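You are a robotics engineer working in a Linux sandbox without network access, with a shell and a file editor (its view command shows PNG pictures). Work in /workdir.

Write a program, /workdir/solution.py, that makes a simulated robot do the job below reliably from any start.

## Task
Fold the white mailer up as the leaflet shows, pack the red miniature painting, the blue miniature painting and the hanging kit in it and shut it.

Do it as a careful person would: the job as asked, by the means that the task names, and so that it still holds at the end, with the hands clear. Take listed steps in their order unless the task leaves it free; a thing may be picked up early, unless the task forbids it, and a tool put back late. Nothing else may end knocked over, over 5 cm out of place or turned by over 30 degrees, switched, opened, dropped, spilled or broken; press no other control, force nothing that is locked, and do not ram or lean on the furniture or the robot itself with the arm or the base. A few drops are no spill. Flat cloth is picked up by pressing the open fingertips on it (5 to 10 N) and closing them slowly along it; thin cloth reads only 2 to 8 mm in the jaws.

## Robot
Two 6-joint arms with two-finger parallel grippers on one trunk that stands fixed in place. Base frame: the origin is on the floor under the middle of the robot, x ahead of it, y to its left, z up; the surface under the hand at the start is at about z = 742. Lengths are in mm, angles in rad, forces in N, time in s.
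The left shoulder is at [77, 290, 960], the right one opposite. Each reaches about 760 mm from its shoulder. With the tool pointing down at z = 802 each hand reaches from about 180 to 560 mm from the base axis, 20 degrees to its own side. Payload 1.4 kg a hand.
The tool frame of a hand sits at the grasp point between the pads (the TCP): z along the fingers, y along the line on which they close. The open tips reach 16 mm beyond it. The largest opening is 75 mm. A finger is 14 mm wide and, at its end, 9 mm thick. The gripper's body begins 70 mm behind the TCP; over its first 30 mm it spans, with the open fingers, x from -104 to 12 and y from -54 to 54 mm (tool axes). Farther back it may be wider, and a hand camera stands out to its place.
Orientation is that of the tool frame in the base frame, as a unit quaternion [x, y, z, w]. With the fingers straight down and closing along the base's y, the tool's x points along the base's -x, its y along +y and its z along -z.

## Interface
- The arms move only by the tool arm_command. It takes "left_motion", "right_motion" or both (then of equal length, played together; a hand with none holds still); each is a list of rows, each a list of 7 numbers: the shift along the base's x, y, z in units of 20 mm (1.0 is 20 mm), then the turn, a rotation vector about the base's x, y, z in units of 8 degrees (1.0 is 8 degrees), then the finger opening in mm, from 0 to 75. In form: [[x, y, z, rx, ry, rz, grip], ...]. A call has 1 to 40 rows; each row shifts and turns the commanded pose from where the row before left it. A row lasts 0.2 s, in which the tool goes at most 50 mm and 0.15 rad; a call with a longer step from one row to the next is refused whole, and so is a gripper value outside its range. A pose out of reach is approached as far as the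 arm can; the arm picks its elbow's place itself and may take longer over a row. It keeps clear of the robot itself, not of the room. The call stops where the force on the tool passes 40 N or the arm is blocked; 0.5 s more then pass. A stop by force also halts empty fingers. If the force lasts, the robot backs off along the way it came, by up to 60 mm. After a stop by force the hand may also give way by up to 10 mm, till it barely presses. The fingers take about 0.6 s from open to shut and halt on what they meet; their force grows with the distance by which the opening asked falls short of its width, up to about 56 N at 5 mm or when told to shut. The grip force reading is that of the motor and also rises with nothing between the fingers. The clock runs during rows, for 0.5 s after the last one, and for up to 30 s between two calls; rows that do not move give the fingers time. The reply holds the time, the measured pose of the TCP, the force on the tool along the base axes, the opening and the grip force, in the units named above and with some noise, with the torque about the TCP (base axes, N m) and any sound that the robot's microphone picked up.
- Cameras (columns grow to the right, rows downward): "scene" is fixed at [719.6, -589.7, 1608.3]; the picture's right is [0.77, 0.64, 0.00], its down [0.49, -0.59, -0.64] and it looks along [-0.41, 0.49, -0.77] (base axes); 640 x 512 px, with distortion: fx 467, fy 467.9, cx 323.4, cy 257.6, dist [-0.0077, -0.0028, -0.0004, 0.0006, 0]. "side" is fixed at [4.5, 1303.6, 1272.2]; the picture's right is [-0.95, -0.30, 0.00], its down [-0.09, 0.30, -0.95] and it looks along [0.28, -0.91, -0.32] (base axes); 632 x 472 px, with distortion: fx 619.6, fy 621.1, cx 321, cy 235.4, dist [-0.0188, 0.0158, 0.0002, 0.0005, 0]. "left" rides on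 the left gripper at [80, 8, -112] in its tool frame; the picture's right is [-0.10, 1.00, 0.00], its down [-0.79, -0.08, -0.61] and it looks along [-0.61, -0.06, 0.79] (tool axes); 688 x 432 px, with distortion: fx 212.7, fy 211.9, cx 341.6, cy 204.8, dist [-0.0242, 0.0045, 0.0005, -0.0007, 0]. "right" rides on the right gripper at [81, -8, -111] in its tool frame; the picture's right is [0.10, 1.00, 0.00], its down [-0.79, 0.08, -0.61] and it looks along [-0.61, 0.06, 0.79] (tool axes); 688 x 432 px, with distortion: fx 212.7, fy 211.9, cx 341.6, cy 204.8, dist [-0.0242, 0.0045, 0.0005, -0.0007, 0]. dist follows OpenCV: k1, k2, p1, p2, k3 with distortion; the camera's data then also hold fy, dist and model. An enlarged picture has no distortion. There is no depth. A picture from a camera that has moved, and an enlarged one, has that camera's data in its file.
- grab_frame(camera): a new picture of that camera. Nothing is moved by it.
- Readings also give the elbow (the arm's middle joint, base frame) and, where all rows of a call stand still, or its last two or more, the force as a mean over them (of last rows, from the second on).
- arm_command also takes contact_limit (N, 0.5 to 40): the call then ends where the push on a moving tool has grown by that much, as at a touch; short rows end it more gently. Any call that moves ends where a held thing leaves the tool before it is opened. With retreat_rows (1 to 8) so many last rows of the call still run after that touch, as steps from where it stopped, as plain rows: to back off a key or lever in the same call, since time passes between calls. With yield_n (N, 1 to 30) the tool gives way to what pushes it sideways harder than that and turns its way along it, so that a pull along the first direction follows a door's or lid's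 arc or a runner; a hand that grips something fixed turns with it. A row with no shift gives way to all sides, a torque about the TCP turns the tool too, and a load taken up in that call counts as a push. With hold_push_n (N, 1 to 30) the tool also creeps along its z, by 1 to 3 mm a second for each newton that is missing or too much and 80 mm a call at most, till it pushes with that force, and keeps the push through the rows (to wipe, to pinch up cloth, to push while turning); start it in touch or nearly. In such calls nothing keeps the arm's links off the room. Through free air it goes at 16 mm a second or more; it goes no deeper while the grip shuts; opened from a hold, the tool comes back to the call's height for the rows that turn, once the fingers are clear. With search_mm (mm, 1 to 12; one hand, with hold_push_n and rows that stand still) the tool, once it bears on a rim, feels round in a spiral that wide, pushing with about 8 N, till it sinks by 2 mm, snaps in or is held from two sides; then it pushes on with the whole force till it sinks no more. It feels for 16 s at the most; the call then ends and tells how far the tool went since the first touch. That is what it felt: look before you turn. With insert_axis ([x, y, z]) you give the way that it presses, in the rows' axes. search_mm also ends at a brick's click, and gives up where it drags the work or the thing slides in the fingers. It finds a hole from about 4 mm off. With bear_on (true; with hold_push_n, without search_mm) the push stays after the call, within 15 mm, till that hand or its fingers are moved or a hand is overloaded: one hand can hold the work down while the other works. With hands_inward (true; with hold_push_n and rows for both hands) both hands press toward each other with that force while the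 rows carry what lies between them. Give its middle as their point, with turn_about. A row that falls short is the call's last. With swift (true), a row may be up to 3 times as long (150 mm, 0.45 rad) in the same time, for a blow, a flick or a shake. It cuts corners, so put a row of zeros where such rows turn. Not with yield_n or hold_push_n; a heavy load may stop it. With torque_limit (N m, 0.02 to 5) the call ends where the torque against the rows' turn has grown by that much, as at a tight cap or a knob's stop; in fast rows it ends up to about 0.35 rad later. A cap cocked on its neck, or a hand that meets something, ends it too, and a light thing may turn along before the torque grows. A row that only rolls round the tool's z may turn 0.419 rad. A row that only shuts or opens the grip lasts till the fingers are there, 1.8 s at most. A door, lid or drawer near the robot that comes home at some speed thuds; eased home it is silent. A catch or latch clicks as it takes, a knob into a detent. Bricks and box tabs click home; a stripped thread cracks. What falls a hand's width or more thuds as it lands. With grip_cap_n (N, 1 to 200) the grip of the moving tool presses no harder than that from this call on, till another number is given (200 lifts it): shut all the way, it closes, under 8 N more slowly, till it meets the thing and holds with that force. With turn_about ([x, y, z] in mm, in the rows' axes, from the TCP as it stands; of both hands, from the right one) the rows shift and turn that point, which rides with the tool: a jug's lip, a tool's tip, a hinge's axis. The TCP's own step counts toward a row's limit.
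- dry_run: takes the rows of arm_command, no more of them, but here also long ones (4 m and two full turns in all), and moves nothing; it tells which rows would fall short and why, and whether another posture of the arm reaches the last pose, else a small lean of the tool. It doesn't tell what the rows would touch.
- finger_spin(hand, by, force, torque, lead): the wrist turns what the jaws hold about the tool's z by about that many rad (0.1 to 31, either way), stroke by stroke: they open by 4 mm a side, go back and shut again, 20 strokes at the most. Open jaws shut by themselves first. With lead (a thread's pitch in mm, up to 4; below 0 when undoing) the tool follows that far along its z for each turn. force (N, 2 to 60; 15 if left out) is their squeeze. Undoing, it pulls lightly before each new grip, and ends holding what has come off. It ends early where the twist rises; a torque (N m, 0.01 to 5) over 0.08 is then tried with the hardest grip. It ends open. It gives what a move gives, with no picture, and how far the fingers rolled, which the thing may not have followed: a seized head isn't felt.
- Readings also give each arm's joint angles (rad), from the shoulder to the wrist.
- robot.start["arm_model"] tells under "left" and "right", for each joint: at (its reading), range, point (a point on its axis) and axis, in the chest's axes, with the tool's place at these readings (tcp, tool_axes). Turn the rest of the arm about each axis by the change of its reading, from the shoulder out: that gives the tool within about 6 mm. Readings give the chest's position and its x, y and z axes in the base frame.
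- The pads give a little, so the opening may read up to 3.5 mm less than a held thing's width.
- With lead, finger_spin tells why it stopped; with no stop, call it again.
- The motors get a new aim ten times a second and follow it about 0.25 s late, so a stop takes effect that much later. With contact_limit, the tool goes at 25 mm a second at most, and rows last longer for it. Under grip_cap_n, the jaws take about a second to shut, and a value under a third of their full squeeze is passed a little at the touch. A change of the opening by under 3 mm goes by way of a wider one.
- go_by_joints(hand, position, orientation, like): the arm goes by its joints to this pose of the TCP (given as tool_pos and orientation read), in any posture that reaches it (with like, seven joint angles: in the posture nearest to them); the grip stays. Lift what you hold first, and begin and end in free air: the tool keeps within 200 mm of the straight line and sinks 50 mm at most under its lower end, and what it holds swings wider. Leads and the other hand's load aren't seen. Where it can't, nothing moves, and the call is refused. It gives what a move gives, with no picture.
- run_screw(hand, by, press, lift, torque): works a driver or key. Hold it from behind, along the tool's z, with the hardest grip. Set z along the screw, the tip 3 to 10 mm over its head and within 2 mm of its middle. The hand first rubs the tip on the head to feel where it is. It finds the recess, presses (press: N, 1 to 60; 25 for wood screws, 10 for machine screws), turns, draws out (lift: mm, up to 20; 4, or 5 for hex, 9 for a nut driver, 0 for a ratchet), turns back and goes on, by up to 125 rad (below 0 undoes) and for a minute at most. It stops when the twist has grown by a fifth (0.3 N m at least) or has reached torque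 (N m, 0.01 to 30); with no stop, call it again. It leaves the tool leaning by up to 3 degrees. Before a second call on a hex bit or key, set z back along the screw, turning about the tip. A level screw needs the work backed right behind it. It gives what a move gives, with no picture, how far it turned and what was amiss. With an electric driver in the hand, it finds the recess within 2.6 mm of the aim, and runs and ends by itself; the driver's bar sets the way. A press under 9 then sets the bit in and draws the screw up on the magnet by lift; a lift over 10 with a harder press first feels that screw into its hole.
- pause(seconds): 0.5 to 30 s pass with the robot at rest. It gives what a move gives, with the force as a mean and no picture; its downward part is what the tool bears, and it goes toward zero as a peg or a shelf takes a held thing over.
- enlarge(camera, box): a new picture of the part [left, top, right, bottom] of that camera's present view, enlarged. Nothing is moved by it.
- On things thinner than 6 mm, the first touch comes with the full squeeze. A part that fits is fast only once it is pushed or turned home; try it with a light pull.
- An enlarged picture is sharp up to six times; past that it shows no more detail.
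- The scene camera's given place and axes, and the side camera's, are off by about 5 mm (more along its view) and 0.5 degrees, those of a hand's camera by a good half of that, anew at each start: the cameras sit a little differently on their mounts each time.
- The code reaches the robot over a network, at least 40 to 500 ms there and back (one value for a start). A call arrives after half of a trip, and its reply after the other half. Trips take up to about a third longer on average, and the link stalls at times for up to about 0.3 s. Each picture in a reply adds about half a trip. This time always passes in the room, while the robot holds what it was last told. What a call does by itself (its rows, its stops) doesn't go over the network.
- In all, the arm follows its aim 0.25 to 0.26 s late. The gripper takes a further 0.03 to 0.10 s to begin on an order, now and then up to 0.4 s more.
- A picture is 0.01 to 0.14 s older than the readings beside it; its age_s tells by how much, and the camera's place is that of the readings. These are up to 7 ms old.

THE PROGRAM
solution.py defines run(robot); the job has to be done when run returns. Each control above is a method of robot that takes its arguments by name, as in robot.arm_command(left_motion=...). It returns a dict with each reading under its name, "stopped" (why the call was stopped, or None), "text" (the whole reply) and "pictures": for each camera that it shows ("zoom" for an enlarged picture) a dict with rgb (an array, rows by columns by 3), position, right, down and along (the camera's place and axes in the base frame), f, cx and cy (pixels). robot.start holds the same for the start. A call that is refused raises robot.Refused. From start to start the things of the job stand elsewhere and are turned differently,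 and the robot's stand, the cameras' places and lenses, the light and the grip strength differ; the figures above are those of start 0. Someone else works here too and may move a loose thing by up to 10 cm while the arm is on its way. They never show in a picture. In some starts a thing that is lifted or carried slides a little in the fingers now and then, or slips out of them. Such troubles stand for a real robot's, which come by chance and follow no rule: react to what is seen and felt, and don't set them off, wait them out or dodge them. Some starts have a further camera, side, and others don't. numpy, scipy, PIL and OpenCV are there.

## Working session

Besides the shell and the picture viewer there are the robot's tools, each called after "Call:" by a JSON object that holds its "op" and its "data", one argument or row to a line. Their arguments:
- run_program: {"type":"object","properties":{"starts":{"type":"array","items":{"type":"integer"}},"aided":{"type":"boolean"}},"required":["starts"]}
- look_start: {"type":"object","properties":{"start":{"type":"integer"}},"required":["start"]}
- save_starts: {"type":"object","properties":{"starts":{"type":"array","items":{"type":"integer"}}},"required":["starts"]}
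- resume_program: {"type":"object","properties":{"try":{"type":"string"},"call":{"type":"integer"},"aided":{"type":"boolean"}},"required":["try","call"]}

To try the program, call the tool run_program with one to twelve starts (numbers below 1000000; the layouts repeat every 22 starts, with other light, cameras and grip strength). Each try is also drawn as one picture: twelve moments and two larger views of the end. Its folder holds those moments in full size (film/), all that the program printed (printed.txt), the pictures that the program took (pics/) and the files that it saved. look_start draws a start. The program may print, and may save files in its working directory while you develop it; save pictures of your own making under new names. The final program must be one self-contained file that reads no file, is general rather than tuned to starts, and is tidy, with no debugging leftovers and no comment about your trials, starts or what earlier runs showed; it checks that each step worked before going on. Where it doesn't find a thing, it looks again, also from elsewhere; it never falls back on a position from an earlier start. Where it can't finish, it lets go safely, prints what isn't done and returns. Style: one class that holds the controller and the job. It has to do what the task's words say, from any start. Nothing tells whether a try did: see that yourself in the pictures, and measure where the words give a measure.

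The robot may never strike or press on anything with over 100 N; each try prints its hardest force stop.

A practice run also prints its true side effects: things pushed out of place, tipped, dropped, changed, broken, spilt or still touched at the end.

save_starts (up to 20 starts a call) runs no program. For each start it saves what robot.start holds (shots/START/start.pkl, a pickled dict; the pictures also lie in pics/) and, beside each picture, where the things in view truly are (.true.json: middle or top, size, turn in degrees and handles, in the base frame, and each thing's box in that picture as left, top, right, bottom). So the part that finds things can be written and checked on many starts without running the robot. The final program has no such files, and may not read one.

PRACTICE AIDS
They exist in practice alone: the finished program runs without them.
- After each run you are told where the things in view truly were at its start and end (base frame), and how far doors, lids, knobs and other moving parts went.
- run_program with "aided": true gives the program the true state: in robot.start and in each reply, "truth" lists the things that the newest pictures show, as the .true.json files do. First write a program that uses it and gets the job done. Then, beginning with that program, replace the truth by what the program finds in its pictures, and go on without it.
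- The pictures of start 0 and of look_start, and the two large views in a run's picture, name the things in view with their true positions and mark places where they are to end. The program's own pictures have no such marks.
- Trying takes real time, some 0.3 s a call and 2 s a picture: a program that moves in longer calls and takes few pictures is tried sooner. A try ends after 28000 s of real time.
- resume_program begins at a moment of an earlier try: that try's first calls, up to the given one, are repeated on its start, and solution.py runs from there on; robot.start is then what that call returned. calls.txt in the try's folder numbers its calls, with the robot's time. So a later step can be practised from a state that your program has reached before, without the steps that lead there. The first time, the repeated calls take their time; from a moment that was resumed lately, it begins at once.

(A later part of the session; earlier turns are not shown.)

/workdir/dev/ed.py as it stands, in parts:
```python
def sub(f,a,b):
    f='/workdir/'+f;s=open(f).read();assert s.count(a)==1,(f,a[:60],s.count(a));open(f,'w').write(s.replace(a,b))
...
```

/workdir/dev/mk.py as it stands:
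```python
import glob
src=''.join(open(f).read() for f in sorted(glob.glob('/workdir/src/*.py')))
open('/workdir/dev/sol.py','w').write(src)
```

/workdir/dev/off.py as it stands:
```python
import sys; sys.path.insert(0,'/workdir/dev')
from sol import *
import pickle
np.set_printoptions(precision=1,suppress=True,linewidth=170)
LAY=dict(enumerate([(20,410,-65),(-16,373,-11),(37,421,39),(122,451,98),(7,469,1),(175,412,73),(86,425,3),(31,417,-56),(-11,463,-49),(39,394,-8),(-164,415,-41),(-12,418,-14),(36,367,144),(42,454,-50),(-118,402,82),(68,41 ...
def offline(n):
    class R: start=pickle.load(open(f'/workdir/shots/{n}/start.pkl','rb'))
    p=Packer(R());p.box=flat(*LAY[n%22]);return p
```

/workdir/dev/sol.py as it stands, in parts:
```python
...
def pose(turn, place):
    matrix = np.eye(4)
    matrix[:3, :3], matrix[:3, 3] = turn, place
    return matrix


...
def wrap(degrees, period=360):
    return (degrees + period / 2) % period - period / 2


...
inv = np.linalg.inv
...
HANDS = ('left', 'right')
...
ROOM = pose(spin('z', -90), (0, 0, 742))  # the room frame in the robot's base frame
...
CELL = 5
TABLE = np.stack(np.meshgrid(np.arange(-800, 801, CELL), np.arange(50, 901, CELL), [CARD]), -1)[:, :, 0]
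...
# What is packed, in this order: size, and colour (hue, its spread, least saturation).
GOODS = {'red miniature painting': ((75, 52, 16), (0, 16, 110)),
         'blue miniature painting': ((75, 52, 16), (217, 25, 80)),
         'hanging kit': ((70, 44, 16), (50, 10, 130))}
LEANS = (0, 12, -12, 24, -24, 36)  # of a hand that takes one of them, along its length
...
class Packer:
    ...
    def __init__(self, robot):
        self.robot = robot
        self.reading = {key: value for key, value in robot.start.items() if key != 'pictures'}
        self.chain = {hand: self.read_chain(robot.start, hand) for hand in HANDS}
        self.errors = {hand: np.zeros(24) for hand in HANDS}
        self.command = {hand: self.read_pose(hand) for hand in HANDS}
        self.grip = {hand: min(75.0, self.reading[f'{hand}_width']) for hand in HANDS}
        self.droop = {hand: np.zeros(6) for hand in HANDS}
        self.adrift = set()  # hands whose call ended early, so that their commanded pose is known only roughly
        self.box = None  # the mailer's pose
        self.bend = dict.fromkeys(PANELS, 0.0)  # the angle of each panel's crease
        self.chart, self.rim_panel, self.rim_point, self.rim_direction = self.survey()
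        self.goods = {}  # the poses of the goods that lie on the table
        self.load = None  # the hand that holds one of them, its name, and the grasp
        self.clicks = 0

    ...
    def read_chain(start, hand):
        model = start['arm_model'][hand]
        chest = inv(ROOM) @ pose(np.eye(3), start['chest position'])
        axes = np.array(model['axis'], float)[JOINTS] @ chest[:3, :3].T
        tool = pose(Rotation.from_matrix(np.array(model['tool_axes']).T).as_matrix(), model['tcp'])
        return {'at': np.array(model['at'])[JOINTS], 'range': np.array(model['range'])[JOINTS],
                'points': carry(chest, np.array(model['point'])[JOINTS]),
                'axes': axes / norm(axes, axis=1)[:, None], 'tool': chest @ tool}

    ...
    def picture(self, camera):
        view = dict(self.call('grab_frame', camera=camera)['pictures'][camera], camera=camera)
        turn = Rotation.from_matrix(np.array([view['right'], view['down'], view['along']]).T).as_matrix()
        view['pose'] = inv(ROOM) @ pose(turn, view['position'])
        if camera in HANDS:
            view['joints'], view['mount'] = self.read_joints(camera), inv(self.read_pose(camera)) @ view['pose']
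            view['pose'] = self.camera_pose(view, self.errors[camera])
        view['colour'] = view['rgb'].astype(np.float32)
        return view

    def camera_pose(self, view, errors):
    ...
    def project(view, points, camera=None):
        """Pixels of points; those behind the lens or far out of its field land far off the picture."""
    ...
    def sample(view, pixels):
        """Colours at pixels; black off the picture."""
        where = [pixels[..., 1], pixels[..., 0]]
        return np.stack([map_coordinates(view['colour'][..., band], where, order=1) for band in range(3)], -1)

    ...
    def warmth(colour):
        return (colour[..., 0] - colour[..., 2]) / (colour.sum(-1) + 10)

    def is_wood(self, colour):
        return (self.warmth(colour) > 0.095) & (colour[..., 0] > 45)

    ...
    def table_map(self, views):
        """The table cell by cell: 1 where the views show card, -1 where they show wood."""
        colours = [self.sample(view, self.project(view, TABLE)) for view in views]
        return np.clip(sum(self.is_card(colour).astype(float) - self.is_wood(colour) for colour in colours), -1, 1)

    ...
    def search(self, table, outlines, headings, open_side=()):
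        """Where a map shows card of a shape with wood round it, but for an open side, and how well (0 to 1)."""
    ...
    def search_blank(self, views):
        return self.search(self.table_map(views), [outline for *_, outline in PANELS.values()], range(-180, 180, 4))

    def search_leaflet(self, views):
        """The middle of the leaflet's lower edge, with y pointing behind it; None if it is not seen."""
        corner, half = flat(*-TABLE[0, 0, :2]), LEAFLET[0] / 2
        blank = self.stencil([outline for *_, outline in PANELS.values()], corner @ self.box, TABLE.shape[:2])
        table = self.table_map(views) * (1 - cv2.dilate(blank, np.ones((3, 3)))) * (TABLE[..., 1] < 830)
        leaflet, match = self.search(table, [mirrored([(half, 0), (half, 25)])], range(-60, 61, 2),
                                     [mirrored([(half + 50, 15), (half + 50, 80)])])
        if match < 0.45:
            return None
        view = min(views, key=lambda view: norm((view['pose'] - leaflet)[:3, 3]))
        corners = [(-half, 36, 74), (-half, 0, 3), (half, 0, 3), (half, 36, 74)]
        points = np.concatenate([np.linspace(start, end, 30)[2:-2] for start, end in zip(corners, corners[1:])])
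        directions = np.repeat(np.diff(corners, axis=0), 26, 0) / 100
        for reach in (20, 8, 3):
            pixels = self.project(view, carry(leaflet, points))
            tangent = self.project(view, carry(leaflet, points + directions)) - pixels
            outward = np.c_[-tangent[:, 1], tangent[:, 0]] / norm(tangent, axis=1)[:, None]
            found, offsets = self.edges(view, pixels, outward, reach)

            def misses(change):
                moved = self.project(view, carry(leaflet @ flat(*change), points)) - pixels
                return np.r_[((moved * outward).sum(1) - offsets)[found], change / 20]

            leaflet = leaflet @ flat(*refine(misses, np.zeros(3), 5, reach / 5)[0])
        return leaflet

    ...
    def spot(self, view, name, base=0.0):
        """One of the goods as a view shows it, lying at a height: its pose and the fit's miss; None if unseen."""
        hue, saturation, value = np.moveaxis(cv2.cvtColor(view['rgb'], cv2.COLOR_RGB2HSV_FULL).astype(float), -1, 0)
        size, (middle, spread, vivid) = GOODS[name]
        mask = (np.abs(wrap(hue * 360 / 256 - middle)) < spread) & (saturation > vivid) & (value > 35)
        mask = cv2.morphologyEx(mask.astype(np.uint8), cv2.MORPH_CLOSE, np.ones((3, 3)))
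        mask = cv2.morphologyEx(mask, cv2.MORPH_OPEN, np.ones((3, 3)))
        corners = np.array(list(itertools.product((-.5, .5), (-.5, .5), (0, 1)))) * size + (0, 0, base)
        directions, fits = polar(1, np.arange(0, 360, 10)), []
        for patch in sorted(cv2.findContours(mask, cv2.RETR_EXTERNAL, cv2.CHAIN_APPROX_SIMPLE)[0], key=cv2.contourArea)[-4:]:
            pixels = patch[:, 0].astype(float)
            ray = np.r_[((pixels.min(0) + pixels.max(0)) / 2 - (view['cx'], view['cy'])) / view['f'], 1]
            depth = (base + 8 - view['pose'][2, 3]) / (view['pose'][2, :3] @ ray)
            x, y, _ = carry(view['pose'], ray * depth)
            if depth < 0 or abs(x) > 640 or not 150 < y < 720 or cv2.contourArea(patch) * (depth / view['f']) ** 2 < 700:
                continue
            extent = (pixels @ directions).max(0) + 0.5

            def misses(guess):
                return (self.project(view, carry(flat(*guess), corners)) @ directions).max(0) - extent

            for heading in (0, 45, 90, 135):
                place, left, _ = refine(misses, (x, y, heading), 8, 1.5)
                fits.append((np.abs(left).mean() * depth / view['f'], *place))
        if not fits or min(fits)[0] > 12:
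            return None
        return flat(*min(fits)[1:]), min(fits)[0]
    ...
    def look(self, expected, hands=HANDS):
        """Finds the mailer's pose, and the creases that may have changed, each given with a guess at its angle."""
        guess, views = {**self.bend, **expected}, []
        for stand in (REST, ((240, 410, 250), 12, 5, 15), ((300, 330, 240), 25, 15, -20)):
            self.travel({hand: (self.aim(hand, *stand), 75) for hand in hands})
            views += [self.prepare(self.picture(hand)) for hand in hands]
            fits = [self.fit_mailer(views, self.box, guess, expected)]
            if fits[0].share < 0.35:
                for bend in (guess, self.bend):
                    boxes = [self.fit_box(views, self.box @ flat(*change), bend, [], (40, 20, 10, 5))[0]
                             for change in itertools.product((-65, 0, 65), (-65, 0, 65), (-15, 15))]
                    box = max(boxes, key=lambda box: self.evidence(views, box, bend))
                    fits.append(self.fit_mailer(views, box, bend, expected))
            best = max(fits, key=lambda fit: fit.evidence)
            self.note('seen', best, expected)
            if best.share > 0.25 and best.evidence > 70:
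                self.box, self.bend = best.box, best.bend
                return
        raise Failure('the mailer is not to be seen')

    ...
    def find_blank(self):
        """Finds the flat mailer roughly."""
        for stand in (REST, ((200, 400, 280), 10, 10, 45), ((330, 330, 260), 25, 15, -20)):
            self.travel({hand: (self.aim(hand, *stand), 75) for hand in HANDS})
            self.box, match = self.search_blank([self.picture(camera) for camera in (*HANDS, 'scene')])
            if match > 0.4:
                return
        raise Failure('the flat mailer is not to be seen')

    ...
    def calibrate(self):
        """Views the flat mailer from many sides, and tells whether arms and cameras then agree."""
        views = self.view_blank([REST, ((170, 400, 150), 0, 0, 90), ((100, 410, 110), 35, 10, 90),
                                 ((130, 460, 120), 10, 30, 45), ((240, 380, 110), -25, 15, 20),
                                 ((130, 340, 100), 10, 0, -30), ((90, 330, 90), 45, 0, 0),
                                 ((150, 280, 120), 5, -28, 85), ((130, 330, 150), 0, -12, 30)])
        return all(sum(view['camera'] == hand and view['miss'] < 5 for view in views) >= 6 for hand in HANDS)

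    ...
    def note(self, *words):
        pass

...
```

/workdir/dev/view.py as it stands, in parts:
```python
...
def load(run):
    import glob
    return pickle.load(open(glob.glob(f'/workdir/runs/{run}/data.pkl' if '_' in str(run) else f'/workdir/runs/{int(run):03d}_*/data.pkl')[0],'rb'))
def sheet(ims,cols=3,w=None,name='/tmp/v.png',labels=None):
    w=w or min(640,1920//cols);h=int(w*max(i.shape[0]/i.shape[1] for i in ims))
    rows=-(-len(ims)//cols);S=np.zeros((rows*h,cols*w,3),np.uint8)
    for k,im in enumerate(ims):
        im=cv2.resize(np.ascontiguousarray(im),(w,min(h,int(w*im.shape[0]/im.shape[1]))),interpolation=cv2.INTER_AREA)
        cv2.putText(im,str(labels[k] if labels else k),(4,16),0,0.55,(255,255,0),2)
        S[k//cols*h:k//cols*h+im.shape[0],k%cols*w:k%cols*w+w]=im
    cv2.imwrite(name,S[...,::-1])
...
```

View /tmp/v.png

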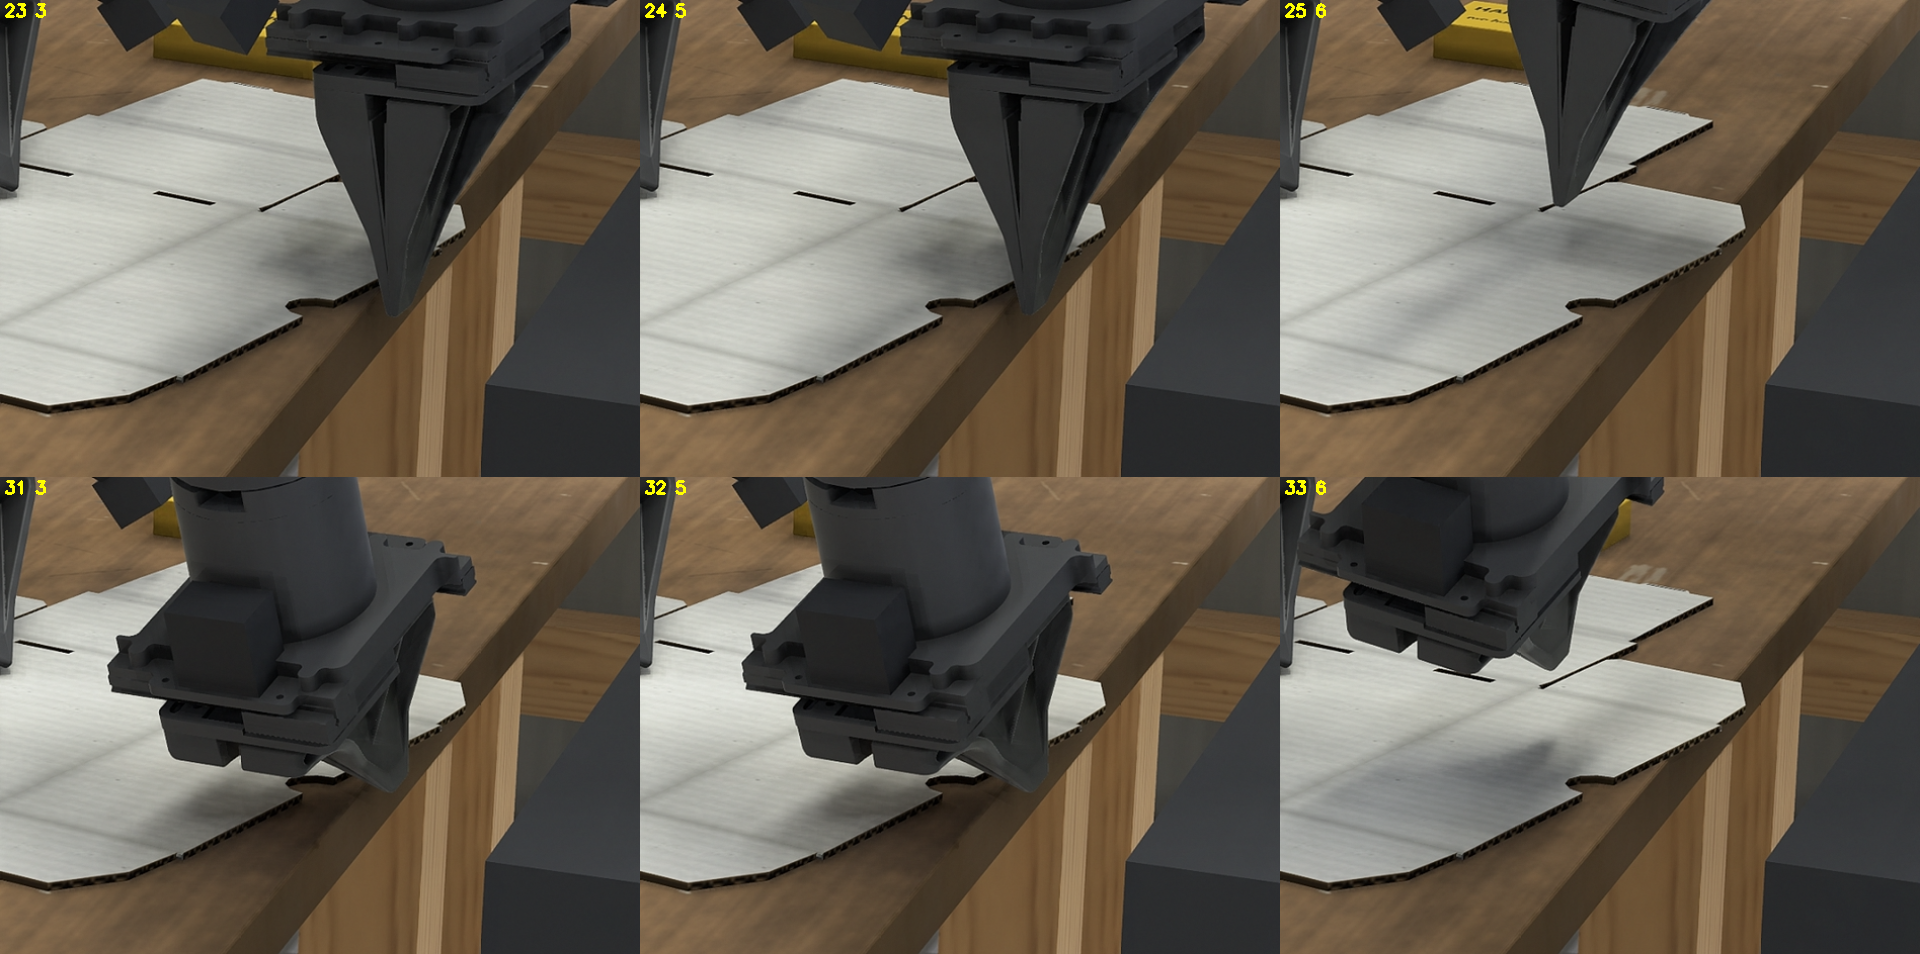

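```bash
cd /workdir/dev; ls ../shots | tr '\n' ' '; cat > te.py <<'EOF'
from off import *
import glob,json,os
from PIL import Image
def edge(p,view):
    xs=np.arange(-600,601,20);ys=np.arange(120,420,1.)
    G=np.stack(np.meshgrid(xs,ys,[0]),-1)[:,:,0]
    c=p.sample(view,p.project(view,G));w=p.is_wood(c)
    best=[]
    for a in np.arange(-8,8.1,.5):
        off=np.round(xs*np.tan(np.radians(a))).astype(int)
        W=np.stack([np.roll(w[:,i],-off[i]) for i in range(len(xs))],1).mean(1)
        k=np.convolve(W,np.r_[np.ones(8),-np.ones(8)]/8,'same')
        best.append((k[30:-30].max(),ys[30+k[30:-30].argmax()],a))
    return max(best)
p=offline(0)
rows=[]
for f in sorted(glob.glob('/workdir/shots/*/pics/000_scene.png')+glob.glob('/workdir/shots/*/pics/*scene*.png')+glob.glob('/workdir/runs/094*/pics/000_scene.png')+glob.glob('/workdir/runs/089*/pics/000_scene.png')):
    j=json.load(open(f[:-4]+'.json'))
    v=dict(j,rgb=np.array(Image.open(f).convert('RGB')));v['colour']=v['rgb'].astype(np.float32)
    v['pose']=inv(ROOM)@pose(np.array([v['right'],v['down'],v['along']]).T,v['position'])
    n=int(re.search(r'(?:shots/|start)(\d+)',f)[1])
    rows.append((n%22,n,*np.round(edge(p,v),2)))
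for r in sorted(set(rows)): print(*r,end=' | ')
EOF
python3 te.py
```

```text
0 1 10 11 12 13 14 15 16 17 18 19 2 20 21 22 23 24 25 26 27 28 29 3 30 31 32 33 34 35 36 37 38 39 4 5 6 7 8 9 0 0 0.45 169.0 0.0 | 0 22 0.44 189.0 -0.5 | 0 110 0.5 178.0 0.0 | 1 1 0.38 230.0 0.5 | 1 23 0.47 228.0 -0.5 | 1 111 0.52 230.0 0.0 | 2 2 0.47 184.0 0.5 | 2 24 0.75 196.0 0.0 | 2 46 0.77 180.0 0.0 | 3 3 0.69 227.0 0.5 | 3 25 0.49 231.0 0.5 | 3 113 0.7 213.0 -0.5 | 4 4 0.3 175.0 0.0 | 4 26 0.52 243.0 -0.5 | 4 48 0.7 181.0 0.0 | 5 5 0.68 233.0 0.0 | 5 27 0.71 241.0 0.5 | 6 6 0.84 178.0 -0.5 | 6 28 0.8 194.0 0.5 | 6 50 0.57 178.0 0.0 | 7 7 0.89 187.0 0.0 | 7 29 0.57 174.0 -0.5 | 7 117 0.47 174.0 0.0 | 8 8 0.51 237.0 0.5 | 8 30 0.82 229.0 0.0 | 8 52 0.69 233.0 0.0 | 9 9 0.6 223.0 0.0 | 9 31 0.57 213.0 -1.0 | 9 119 0.85 226.0 0.5 | 10 10 0.8 182.0 0.0 | 10 32 0.69 172.0 0.0 | 10 54 0.73 172.0 0.0 | 11 11 0.7 263.0 -0.5 | 11 33 0.75 276.0 0.0 | 11 121 0.53 286.0 0.5 | 12 12 0.66 186.0 0.0 | 12 34 0.66 178.0 0.0 | 12 56 0.64 181.0 0.0 | 13 13 0.67 231.0 0.0 | 13 35 0.9 249.0 -1.0 | 13 57 0.84 228.0 -0.5 | 14 14 0.46 214.0 0.5 | 14 36 0.75 184.0 0.0 | 14 58 0.17 203.0 0.0 | 15 15 0.5 275.0 0.0 | 15 37 0.76 281.0 0.0 | 15 59 0.67 301.0 1.0 | 16 16 0.58 236.0 0.0 | 16 38 0.45 235.0 -0.5 | 16 60 0.53 232.0 0.0 | 17 17 0.53 222.0 0.0 | 17 39 0.71 228.0 0.0 | 17 61 0.9 223.0 0.0 | 18 18 0.57 232.0 -0.5 | 18 62 0.37 196.0 0.0 | 19 19 0.57 290.0 0.0 | 19 107 0.71 277.0 0.0 | 19 129 0.58 278.0 0.0 | 20 20 0.71 173.0 0.0 | 20 108 0.82 177.0 0.0 | 20 130 0.67 176.0 0.0 | 21 21 0.67 227.0 0.0 | 21 109 0.36 220.0 0.0 | 21 131 0.61 226.0 0.0 | 
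```

```bash
cd /workdir/dev; ls ../runs/094_start117/pics | tail -24 | tr '\n' ' '; cat > col.py <<'EOF'
from off import *
import glob,json,os
from PIL import Image
p=offline(0)
for d in sorted(glob.glob('/workdir/runs/094*')+glob.glob('/workdir/runs/089*')):
    o=[]
    for cam in HANDS:
        fs=sorted(glob.glob(f'{d}/pics/*_{cam}.png'))
        if len(fs)<2: continue
        c=np.array(Image.open(fs[1]).convert('RGB')).astype(float)
        j=json.load(open(fs[1][:-4]+'.json'));v=dict(j,colour=c.astype(np.float32))
        v['pose']=inv(ROOM)@pose(np.array([v['right'],v['down'],v['along']]).T,v['position'])
        G=TABLE[(abs(TABLE[...,0])<400)&(TABLE[...,1]>320)&(TABLE[...,1]<620)]
        c=p.sample(v,p.project(v,G));c=c[c.max(1)>60];w=p.warmth(c)
        card=c[w<.07];wood=c[w>=.07]
        card=card[card[:,2]>100]
        o.append(f"{cam[0]} card {np.median(card,0).round()} w{np.median(p.warmth(card)):.3f} wood {np.median(wood,0).round()} w{np.percentile(p.warmth(wood),[10,50]).round(2).tolist()}")
    print(d[-8:],*o)
EOF
python3 col.py
```

```text
419_right.json 419_right.png 420_scene.json 420_scene.png 422_right.json 422_right.png 424_right.json 424_right.png 436_right.json 436_right.png 438_left.json 438_left.png 439_right.json 439_right.png 448_right.json 448_right.png 451_right.json 451_right.png 468_right.json 468_right.png 470_right.json 470_right.png 472_right.json 472_right.png _start46 l card [251. 253. 253.] w-0.001 wood [156. 127.  95.] w[0.14, 0.16] r card [245. 246. 242.] w0.004 wood [158. 129.  95.] w[0.14, 0.16]
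_start48 l card [247. 247. 242.] w0.007 wood [159. 127.  93.] w[0.15, 0.17] r card [237. 233. 218.] w0.028 wood [156. 124.  87.] w[0.17, 0.18]
_start50 l card [220. 225. 227.] w-0.010 wood [140. 115.  87.] w[0.13, 0.15] r card [203. 213. 216.] w-0.021 wood [132. 112.  86.] w[0.11, 0.13]
_start52 l card [194. 194. 191.] w0.003 wood [121.  96.  70.] w[0.15, 0.17] r card [215. 218. 217.] w-0.002 wood [139. 112.  85.] w[0.14, 0.15]
_start54 l card [207. 207. 203.] w0.005 wood [127. 100.  72.] w[0.16, 0.17] r card [235. 235. 220.] w0.022 wood [146. 117.  80.] w[0.17, 0.19]
_start56 l card [231. 223. 211.] w0.027 wood [143. 110.  79.] w[0.17, 0.18] r card [192. 205. 201.] w-0.017 wood [121. 103.  78.] w[0.11, 0.13]
_start57 l card [209. 212. 206.] w0.005 wood [131. 105.  77.] w[0.15, 0.16] r card [200. 193. 183.] w0.030 wood [129.  99.  72.] w[0.16, 0.18]
_start58 l card [218. 212. 195.] w0.036 wood [133. 102.  68.] w[0.19, 0.2] r card [218. 204. 183.] w0.055 wood [135.  99.  65.] w[0.2, 0.22]
_start59 l card [216. 221. 219.] w-0.003 wood [137. 111.  83.] w[0.14, 0.16] r card [194. 197. 194.] w-0.002 wood [124. 100.  76.] w[0.13, 0.16]
_start60 l card [230. 232. 224.] w0.008 wood [152. 122.  86.] w[0.15, 0.18] r card [239. 235. 222.] w0.024 wood [160. 126.  89.] w[0.17, 0.19]
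_start61 l card [222. 219. 207.] w0.022 wood [139. 107.  74.] w[0.18, 0.19] r card [225. 217. 202.] w0.034 wood [144. 110.  76.] w[0.18, 0.2]
_start62 l card [229. 229. 227.] w0.003 wood [141. 112.  84.] w[0.14, 0.17] r card [240. 225. 213.] w0.038 wood [148. 110.  78.] w[0.18, 0.2]
start107 l card [245. 229. 214.] w0.044 wood [151. 111.  78.] w[0.19, 0.21] r card [206. 201. 189.] w0.027 wood [128.  99.  70.] w[0.16, 0.19]
start108 l card [195. 206. 203.] w-0.014 wood [122. 102.  76.] w[0.13, 0.15] r card [218. 220. 209.] w0.014 wood [138. 111.  79.] w[0.16, 0.17]
start109 l card [214. 220. 216.] w-0.005 wood [137. 113.  85.] w[0.13, 0.15] r card [224. 222. 216.] w0.009 wood [144. 115.  86.] w[0.15, 0.16]
start110 l card [226. 221. 209.] w0.025 wood [140. 109.  78.] w[0.17, 0.18] r card [215. 211. 197.] w0.028 wood [137. 107.  76.] w[0.17, 0.18]
start111 l card [201. 197. 181.] w0.035 wood [127.  98.  66.] w[0.18, 0.2] r card [195. 197. 183.] w0.022 wood [125. 101.  71.] w[0.15, 0.17]
start113 l card [233. 221. 200.] w0.049 wood [143. 107.  71.] w[0.19, 0.21] r card [245. 239. 220.] w0.034 wood [153. 119.  83.] w[0.17, 0.19]
start117 l card [218. 208. 193.] w0.040 wood [135. 102.  71.] w[0.18, 0.2] r card [204. 185. 166.] w0.066 wood [129.  93.  64.] w[0.09, 0.22]
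start119 l card [208. 210. 200.] w0.013 wood [131. 106.  77.] w[0.15, 0.17] r card [216. 220. 209.] w0.010 wood [139. 114.  83.] w[0.14, 0.16]
start121 l card [216. 222. 214.] w0.003 wood [135. 110.  79.] w[0.15, 0.16] r card [195. 194. 186.] w0.015 wood [123.  97.  70.] w[0.15, 0.17]
start129 l card [209. 206. 193.] w0.026 wood [128. 100.  70.] w[0.17, 0.19] r card [242. 239. 224.] w0.025 wood [155. 122.  86.] w[0.15, 0.18]
start130 l card [220. 217. 208.] w0.018 wood [141. 111.  79.] w[0.16, 0.18] r card [243. 247. 239.] w0.005 wood [159. 130.  95.] w[0.15, 0.16]
start131 l card [255. 255. 255.] w0.000 wood [168. 138. 104.] w[0.13, 0.15] r card [225. 225. 219.] w0.009 wood [143. 116.  85.] w[0.15, 0.17]
```

```bash
cd /workdir; tail -22 runs/094_start119/printed.txt | cut -c1-150; for n in 110 113 129 130 131 107 108 109 111; do tail -3 runs/094_start$n/printed.txt | head -1; done; python3 - <<'EOF'
import sys; sys.path.insert(0,'/workdir/dev')
from view import *
import glob
from PIL import Image
ims=[]
for n in (119,110):
    fs=sorted(glob.glob(f'/workdir/runs/094_start{n}/pics/*.png'))[-2:]
    for f in fs:
        a=np.array(Image.open(f).convert('RGB'));ims.append(a[0:260,130:560])
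sheet(ims,2,800)
EOF
```

```text
[1112] c4 flap set
[1116] c4 seen ev191 s0.60 [ -1. 356.   2.] back:83 lid:1 flap:53
[1125] c4 seen ev386 s0.55 [  1. 357.   1.] back:83 lid:1
[1125] c4 left wing
[1125] c4 ready_lid
[1136] c4 backed
[1137] c4 lid 0
[1139] c4 lid 1
[1140] c4 lid 2
[1141] c4 lid 3
[1142] c4 lid 4
[1144] c4 lid 5
[1145] c4 lid 6
[1147] c4 lid 7
[1149] c4 lid 8
[1150] c4 lid 9
[1152] c4 lid 10
[1153] c4 lid 11
[1154] c4 lid 12
[1166] c4 seen ev305 s0.66 [ -3. 335.   2.] back:88 lid:90
[1166] c4 shut
The mailer is folded, packed and shut.
[1355] c4 seen ev250 s0.57 [ -6. 341.  -4.] back:87 lid:97
[1118] c4 seen ev291 s0.49 [ -6. 347.   0.] back:89 lid:94
[1154] c4 seen ev258 s0.49 [ -8. 346.   1.] back:89 lid:92
[1233] c4 seen ev306 s0.61 [-11. 355.  -2.] back:88 lid:96
[1191] c4 seen ev290 s0.64 [ -0. 347.  -2.] back:87 lid:99
[1275] c4 seen ev280 s0.56 [  0. 344.   1.] back:89 lid:96
[1210] c4 seen ev199 s0.50 [ -2. 335.   3.] back:85 lid:99
[1197] c4 seen ev298 s0.59 [ -6. 345.  -0.] back:89 lid:93
[1269] c4 seen ev254 s0.58 [ -6. 356.  -1.] back:88 lid:96
```

View /tmp/v.png

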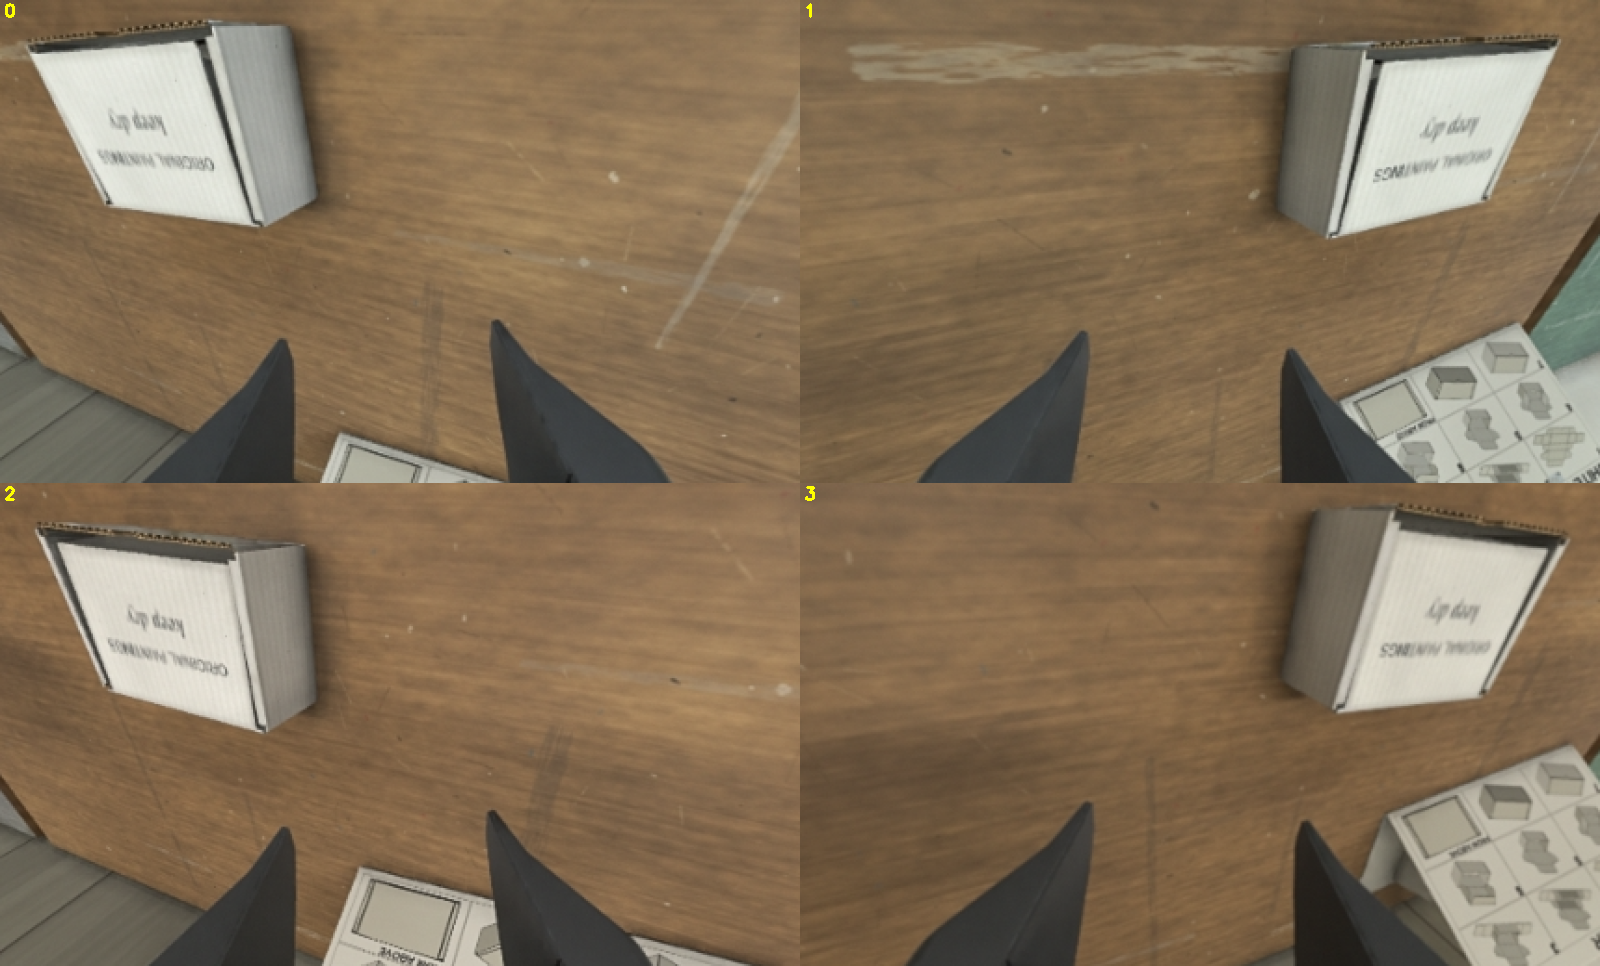

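```bash
cd /workdir/dev; cat ed.py; cat > e1.py <<'EOF'
from ed import *
sub('a_head',"""        self.box = None  # the mailer's pose
""","""        self.tint = {camera: np.ones(3, np.float32) for camera in (*HANDS, 'scene')}  # gains against colour casts
        self.brink = None  # the y of the table's near edge
        self.box = None  # the mailer's pose
""")
sub('c_eye',"""        view['colour'] = view['rgb'].astype(np.float32)
        return view
""","""        view['colour'] = view['rgb'] * self.tint[camera]
        return view

    def balance(self, view):
        \"\"\"Takes out a camera's colour cast, going by the brightest thing on the table, which is the card.\"\"\"
        middle = TABLE[(np.abs(TABLE[..., :2] - (0, 450)) < (300, 150)).all(-1)]
        colours = self.sample(view, self.project(view, middle))
        white = np.median(colours[colours[:, 2] >= np.percentile(colours[:, 2], 85)], 0) + 1
        gains = np.clip(white.mean() * np.array([1.01, 1.01, 0.98]) / white, 0.88, 1.14).astype(np.float32)
        self.tint[view['camera']] *= gains
        return dict(view, colour=view['colour'] * gains)
""")
sub('c_eye',"""        hue, saturation, value = np.moveaxis(cv2.cvtColor(view['rgb'], cv2.COLOR_RGB2HSV_FULL).astype(float), -1, 0)
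""","""        hue, saturation, value = np.moveaxis(cv2.cvtColor(view['colour'], cv2.COLOR_RGB2HSV), -1, 0)
""")
sub('c_eye',"(np.abs(wrap(hue * 360 / 256 - middle)) < spread) & (saturation > vivid)","(np.abs(wrap(hue - middle)) < spread) & (saturation > vivid)")
sub('a_head',"(0, 16, 110)","(0, 16, 0.43)")
sub('a_head',"(217, 25, 80)","(217, 25, 0.31)")
sub('a_head',"(50, 10, 130)","(50, 10, 0.51)")
sub('c_eye',"""    def search_leaflet(self, views):""","""    def search_brink(self, views):
        wood = (self.table_map(views)[:, np.abs(TABLE[0, :, 0]) < 400] < 0).mean(1)
        rise = np.convolve(wood, (1, 1, 1, -1, -1, -1), 'same') * (TABLE[:, 0, 1] < 350)
        return TABLE[rise.argmax(), 0, 1] - CELL / 2

    def search_leaflet(self, views):""")
sub('d_cal',"self.search_blank([self.picture(camera) for camera in (*HANDS, 'scene')])","self.search_blank([self.balance(self.picture(camera)) for camera in self.tint])")
sub('d_cal',"""        return all(sum(view['camera']""","""        self.brink = self.search_brink(views) if views else None
        self.note('brink', self.brink)
        return all(sum(view['camera']""")
sub('d_cal',"if best.share > 0.25 and best.evidence > 70:","if best.share > 0.25 and best.evidence > 70 or best.share > 0.15 and best.evidence > 230:")
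EOF
python3 e1.py; python3 mk.py; cat > tb.py <<'EOF'
from off import *
import glob,json,os
from PIL import Image
def view(p,f,cam):
    j=json.load(open(f[:-4]+'.json'));v=dict(j,camera=cam,rgb=np.array(Image.open(f).convert('RGB')));v['colour']=v['rgb']*p.tint[cam]
    v['pose']=inv(ROOM)@pose(np.array([v['right'],v['down'],v['along']]).T,v['position']);return v
if __name__=='__main__':
  for d in sorted(glob.glob('/workdir/runs/094*')+glob.glob('/workdir/runs/089*')):
    p=offline(0);vs=[]
    for cam in p.tint:
        fs=sorted(glob.glob(f'{d}/pics/*_{cam}.png'))
        vs.append(p.balance(view(p,fs[1],cam)))
    box,m=p.search_blank(vs)
    more=[view(p,f,cam) for cam in HANDS for f in sorted(glob.glob(f'{d}/pics/*_{cam}.png'))[3:10]]
    print(d[-8:],*[(100*t).round().astype(int) for t in p.tint.values()],round(m,2),p.search_brink(more),*[[round(float(f[1]),1) if (f:=p.spot(v,n)) else None for v in vs] for n in GOODS])
EOF
python3 tb.py
```

```text
def sub(f,a,b):
    f='/workdir/'+f;s=open(f).read();assert s.count(a)==1,(f,a[:60],s.count(a));open(f,'w').write(s.replace(a,b))
def fn(f,name,new):
    """replace a method (with its decorator) by new text"""
    import re
    f='/workdir/'+f;s=open(f).read();m=re.search(r'(    @staticmethod\n)?    def '+name+r'\(',s);assert m,name
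    e=re.compile(r'\n    (@staticmethod|def |# ----)').search(s,m.end());j=e.start()+1 if e else len(s)
    open(f,'w').write(s[:m.start()]+(new.strip('\n')+('\n\n' if e else '\n') if new else '')+s[j:])Traceback (most recent call last):
  File "/workdir/dev/e1.py", line 2, in <module>
    sub('a_head',"""        self.box = None  # the mailer's pose
    ~~~^^^^^^^^^^^^^^^^^^^^^^^^^^^^^^^^^^^^^^^^^^^^^^^^^^^^^^^^^
    ""","""        self.tint = {camera: np.ones(3, np.float32) for camera in (*HANDS, 'scene')}  # gains against colour casts
    ^^^^^^^^^^^^^^^^^^^^^^^^^^^^^^^^^^^^^^^^^^^^^^^^^^^^^^^^^^^^^^^^^^^^^^^^^^^^^^^^^^^^^^^^^^^^^^^^^^^^^^^^^^^^^^^^^^^^^^^^^
            self.brink = None  # the y of the table's near edge
            ^^^^^^^^^^^^^^^^^^^^^^^^^^^^^^^^^^^^^^^^^^^^^^^^^^^
            self.box = None  # the mailer's pose
            ^^^^^^^^^^^^^^^^^^^^^^^^^^^^^^^^^^^^
    """)
    ^^^^
  File "/workdir/dev/ed.py", line 2, in sub
    f='/workdir/'+f;s=open(f).read();assert s.count(a)==1,(f,a[:60],s.count(a));open(f,'w').write(s.replace(a,b))
                      ~~~~^^^
FileNotFoundError: [Errno 2] No such file or directory: '/workdir/a_head'
Traceback (most recent call last):
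  File "/workdir/dev/tb.py", line 10, in <module>
    for cam in p.tint:
               ^^^^^^
AttributeError: 'Packer' object has no attribute 'tint'
```

```bash
cd /workdir/dev; sed -i "s#f='/workdir/'+f;#f='/workdir/'+(f if '/' in f else f'src/{f}.py');#" ed.py; python3 e1.py; python3 mk.py; python3 tb.py
```

```text
Traceback (most recent call last):
  File "/workdir/dev/e1.py", line 2, in <module>
    sub('a_head',"""        self.box = None  # the mailer's pose
    ~~~^^^^^^^^^^^^^^^^^^^^^^^^^^^^^^^^^^^^^^^^^^^^^^^^^^^^^^^^^
    ""","""        self.tint = {camera: np.ones(3, np.float32) for camera in (*HANDS, 'scene')}  # gains against colour casts
    ^^^^^^^^^^^^^^^^^^^^^^^^^^^^^^^^^^^^^^^^^^^^^^^^^^^^^^^^^^^^^^^^^^^^^^^^^^^^^^^^^^^^^^^^^^^^^^^^^^^^^^^^^^^^^^^^^^^^^^^^^
            self.brink = None  # the y of the table's near edge
            ^^^^^^^^^^^^^^^^^^^^^^^^^^^^^^^^^^^^^^^^^^^^^^^^^^^
            self.box = None  # the mailer's pose
            ^^^^^^^^^^^^^^^^^^^^^^^^^^^^^^^^^^^^
    """)
    ^^^^
  File "/workdir/dev/ed.py", line 2, in sub
    f='/workdir/'+(f if '/' in f else f'src/{f}.py');s=open(f).read();assert s.count(a)==1,(f,a[:60],s.count(a));open(f,'w').write(s.replace(a,b))
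                                                                             ^^^^^^^^^^^^^
AssertionError: ('/workdir/src/a_head.py', "        self.box = None  # the mailer's pose\n", 0)
Traceback (most recent call last):
  File "/workdir/dev/tb.py", line 10, in <module>
    for cam in p.tint:
               ^^^^^^
AttributeError: 'Packer' object has no attribute 'tint'
```

```bash
cd /workdir/dev; grep -n "self.box = None" -B2 -A2 ../src/a_head.py | cat -A | head; wc ../src/*.py; head -c 600 e1.py
```

```text
  148   928  6314 ../src/a_head.py
  299  1936 16676 ../src/b_ctl.py
  314  2294 18963 ../src/c_eye.py
   85   544  4705 ../src/d_cal.py
  506  3465 29015 ../src/e_fold.py
  152   941  7870 ../src/e_goods.py
  141   883  7800 ../src/f_lid.py
   47   157  1803 ../src/g_job.py
 1692 11148 93146 total
from ed import *
sub('a_head',"""        self.box = None  # the mailer's pose
""","""        self.tint = {camera: np.ones(3, np.float32) for camera in (*HANDS, 'scene')}  # gains against colour casts
        self.brink = None  # the y of the table's near edge
        self.box = None  # the mailer's pose
""")
sub('c_eye',"""        view['colour'] = view['rgb'].astype(np.float32)
        return view
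""","""        view['colour'] = view['rgb'] * self.tint[camera]
        return view

    def balance(self, view):
        \"\"\"Takes out a camera's colour cast, going by the brightest thing on the t
```

```bash
cd /workdir/dev; sed -i "2s/a_head/b_ctl/" e1.py; python3 e1.py; python3 mk.py; python3 tb.py
```

```text
_start46 [101 101  98] [101 100  99] [104 100  96] 0.86 177.5 [0.8, 0.7, 1.2] [1.7, 1.8, 2.3] [1.3, 0.7, 1.1]
_start48 [100 100  99] [ 98  99 103] [ 99  99 102] 0.65 182.5 [0.7, 1.3, 0.4] [6.0, 11.8, 1.2] [2.9, 0.6, None]
_start50 [103 101  97] [105 100  96] [103 100  97] 0.91 182.5 [0.7, 6.4, 0.8] [1.1, 6.7, 2.1] [None, None, 0.9]
_start52 [101 101  99] [102 100  98] [101 100  99] 0.92 237.5 [0.6, 1.9, 1.3] [1.2, 4.8, 2.5] [1.2, 1.3, 1.4]
_start54 [101 100  99] [ 99  99 102] [ 99  99 102] 0.88 157.5 [0.9, 5.3, 1.2] [None, None, 2.7] [0.9, 1.2, 3.8]
_start56 [ 98 100 102] [106  98  96] [ 99 100 101] 0.71 182.5 [0.4, 3.0, 0.7] [None, None, 1.6] [1.2, 0.9, 2.3]
_start57 [101  99  99] [ 97 100 103] [ 98 100 103] 0.85 232.5 [1.1, 3.7, 0.3] [2.3, 7.8, 1.1] [1.5, 1.6, 0.8]
_start58 [ 96  99 105] [ 94 100 108] [102  99  99] 0.73 182.5 [None, 11.4, 1.9] [None, 1.5, 1.4] [0.8, 1.4, None]
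_start59 [102 100  98] [102 100  98] [102 101  97] 0.75 282.5 [0.9, 1.1, 1.0] [2.0, 2.6, 2.4] [1.1, 1.0, 1.3]
_start60 [101 100 100] [ 98 100 103] [ 99  99 101] 0.83 227.5 [0.8, 0.9, 1.3] [2.1, 5.0, 2.9] [2.2, 0.6, 0.7]
_start61 [ 99 100 102] [ 97 100 104] [ 97 100 103] 0.78 237.5 [0.8, 2.3, 0.7] [1.3, 4.8, 1.8] [1.7, 1.2, 1.4]
_start62 [101 101  98] [ 95 102 104] [103 101  97] 0.75 172.5 [None, 3.6, 0.8] [2.1, 3.1, 2.4] [1.5, 0.6, 1.4]
start107 [ 95 101 105] [ 98 100 103] [ 96 100 105] 0.88 287.5 [0.9, 2.6, 2.9] [None, 3.2, 1.8] [2.2, 0.6, 1.0]
start108 [105  99  97] [100  99 101] [100  99 100] 0.76 167.5 [1.0, 2.8, 0.6] [3.7, 2.1, 1.5] [11.5, None, 1.2]
start109 [103 100  98] [100 100  99] [102 100  98] 0.74 222.5 [1.0, 2.3, 1.2] [2.6, 2.1, 2.3] [2.3, 1.6, None]
start110 [ 98 100 103] [ 97  99 103] [101 100  99] 0.67 182.5 [3.6, 0.9, 0.6] [1.9, 2.9, 3.7] [3.0, 4.9, 1.4]
start111 [ 97  99 104] [ 99  98 103] [ 99 100 101] 0.8 227.5 [1.4, 2.6, 1.5] [None, 4.0, 2.6] [1.1, 1.7, None]
start113 [ 95 100 106] [ 97  99 104] [ 95 100 105] 0.71 222.5 [3.1, 2.2, 0.8] [2.1, 2.9, 2.4] [1.1, 0.9, 11.2]
start117 [ 96 100 105] [ 92 101 109] [106  99  96] 0.89 187.5 [3.4, 2.3, 4.4] [1.7, 4.4, 2.7] [5.9, None, None]
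start119 [100  99 101] [101  99 100] [ 97 100 104] 0.9 222.5 [5.2, 1.1, 1.2] [5.9, 2.5, 11.5] [2.9, 3.3, 0.8]
start121 [102  99  99] [ 99 100 101] [103 100  97] 0.68 272.5 [6.4, 4.1, 0.9] [5.2, 5.4, None] [4.1, 1.7, 1.5]
start129 [ 98  99 103] [ 98 100 103] [ 97 100 103] 0.86 292.5 [0.7, 3.5, 1.3] [None, 3.8, 2.7] [1.5, 0.6, 4.5]
start130 [ 99 100 101] [101 100  99] [100 100 100] 0.82 172.5 [1.1, 2.7, 1.0] [3.7, 2.0, 2.0] [8.9, None, 10.4]
start131 [101 101  98] [100 100 100] [101 101  98] 0.56 217.5 [1.3, 1.9, 1.1] [2.3, 1.6, None] [3.3, 1.3, 0.6]
```

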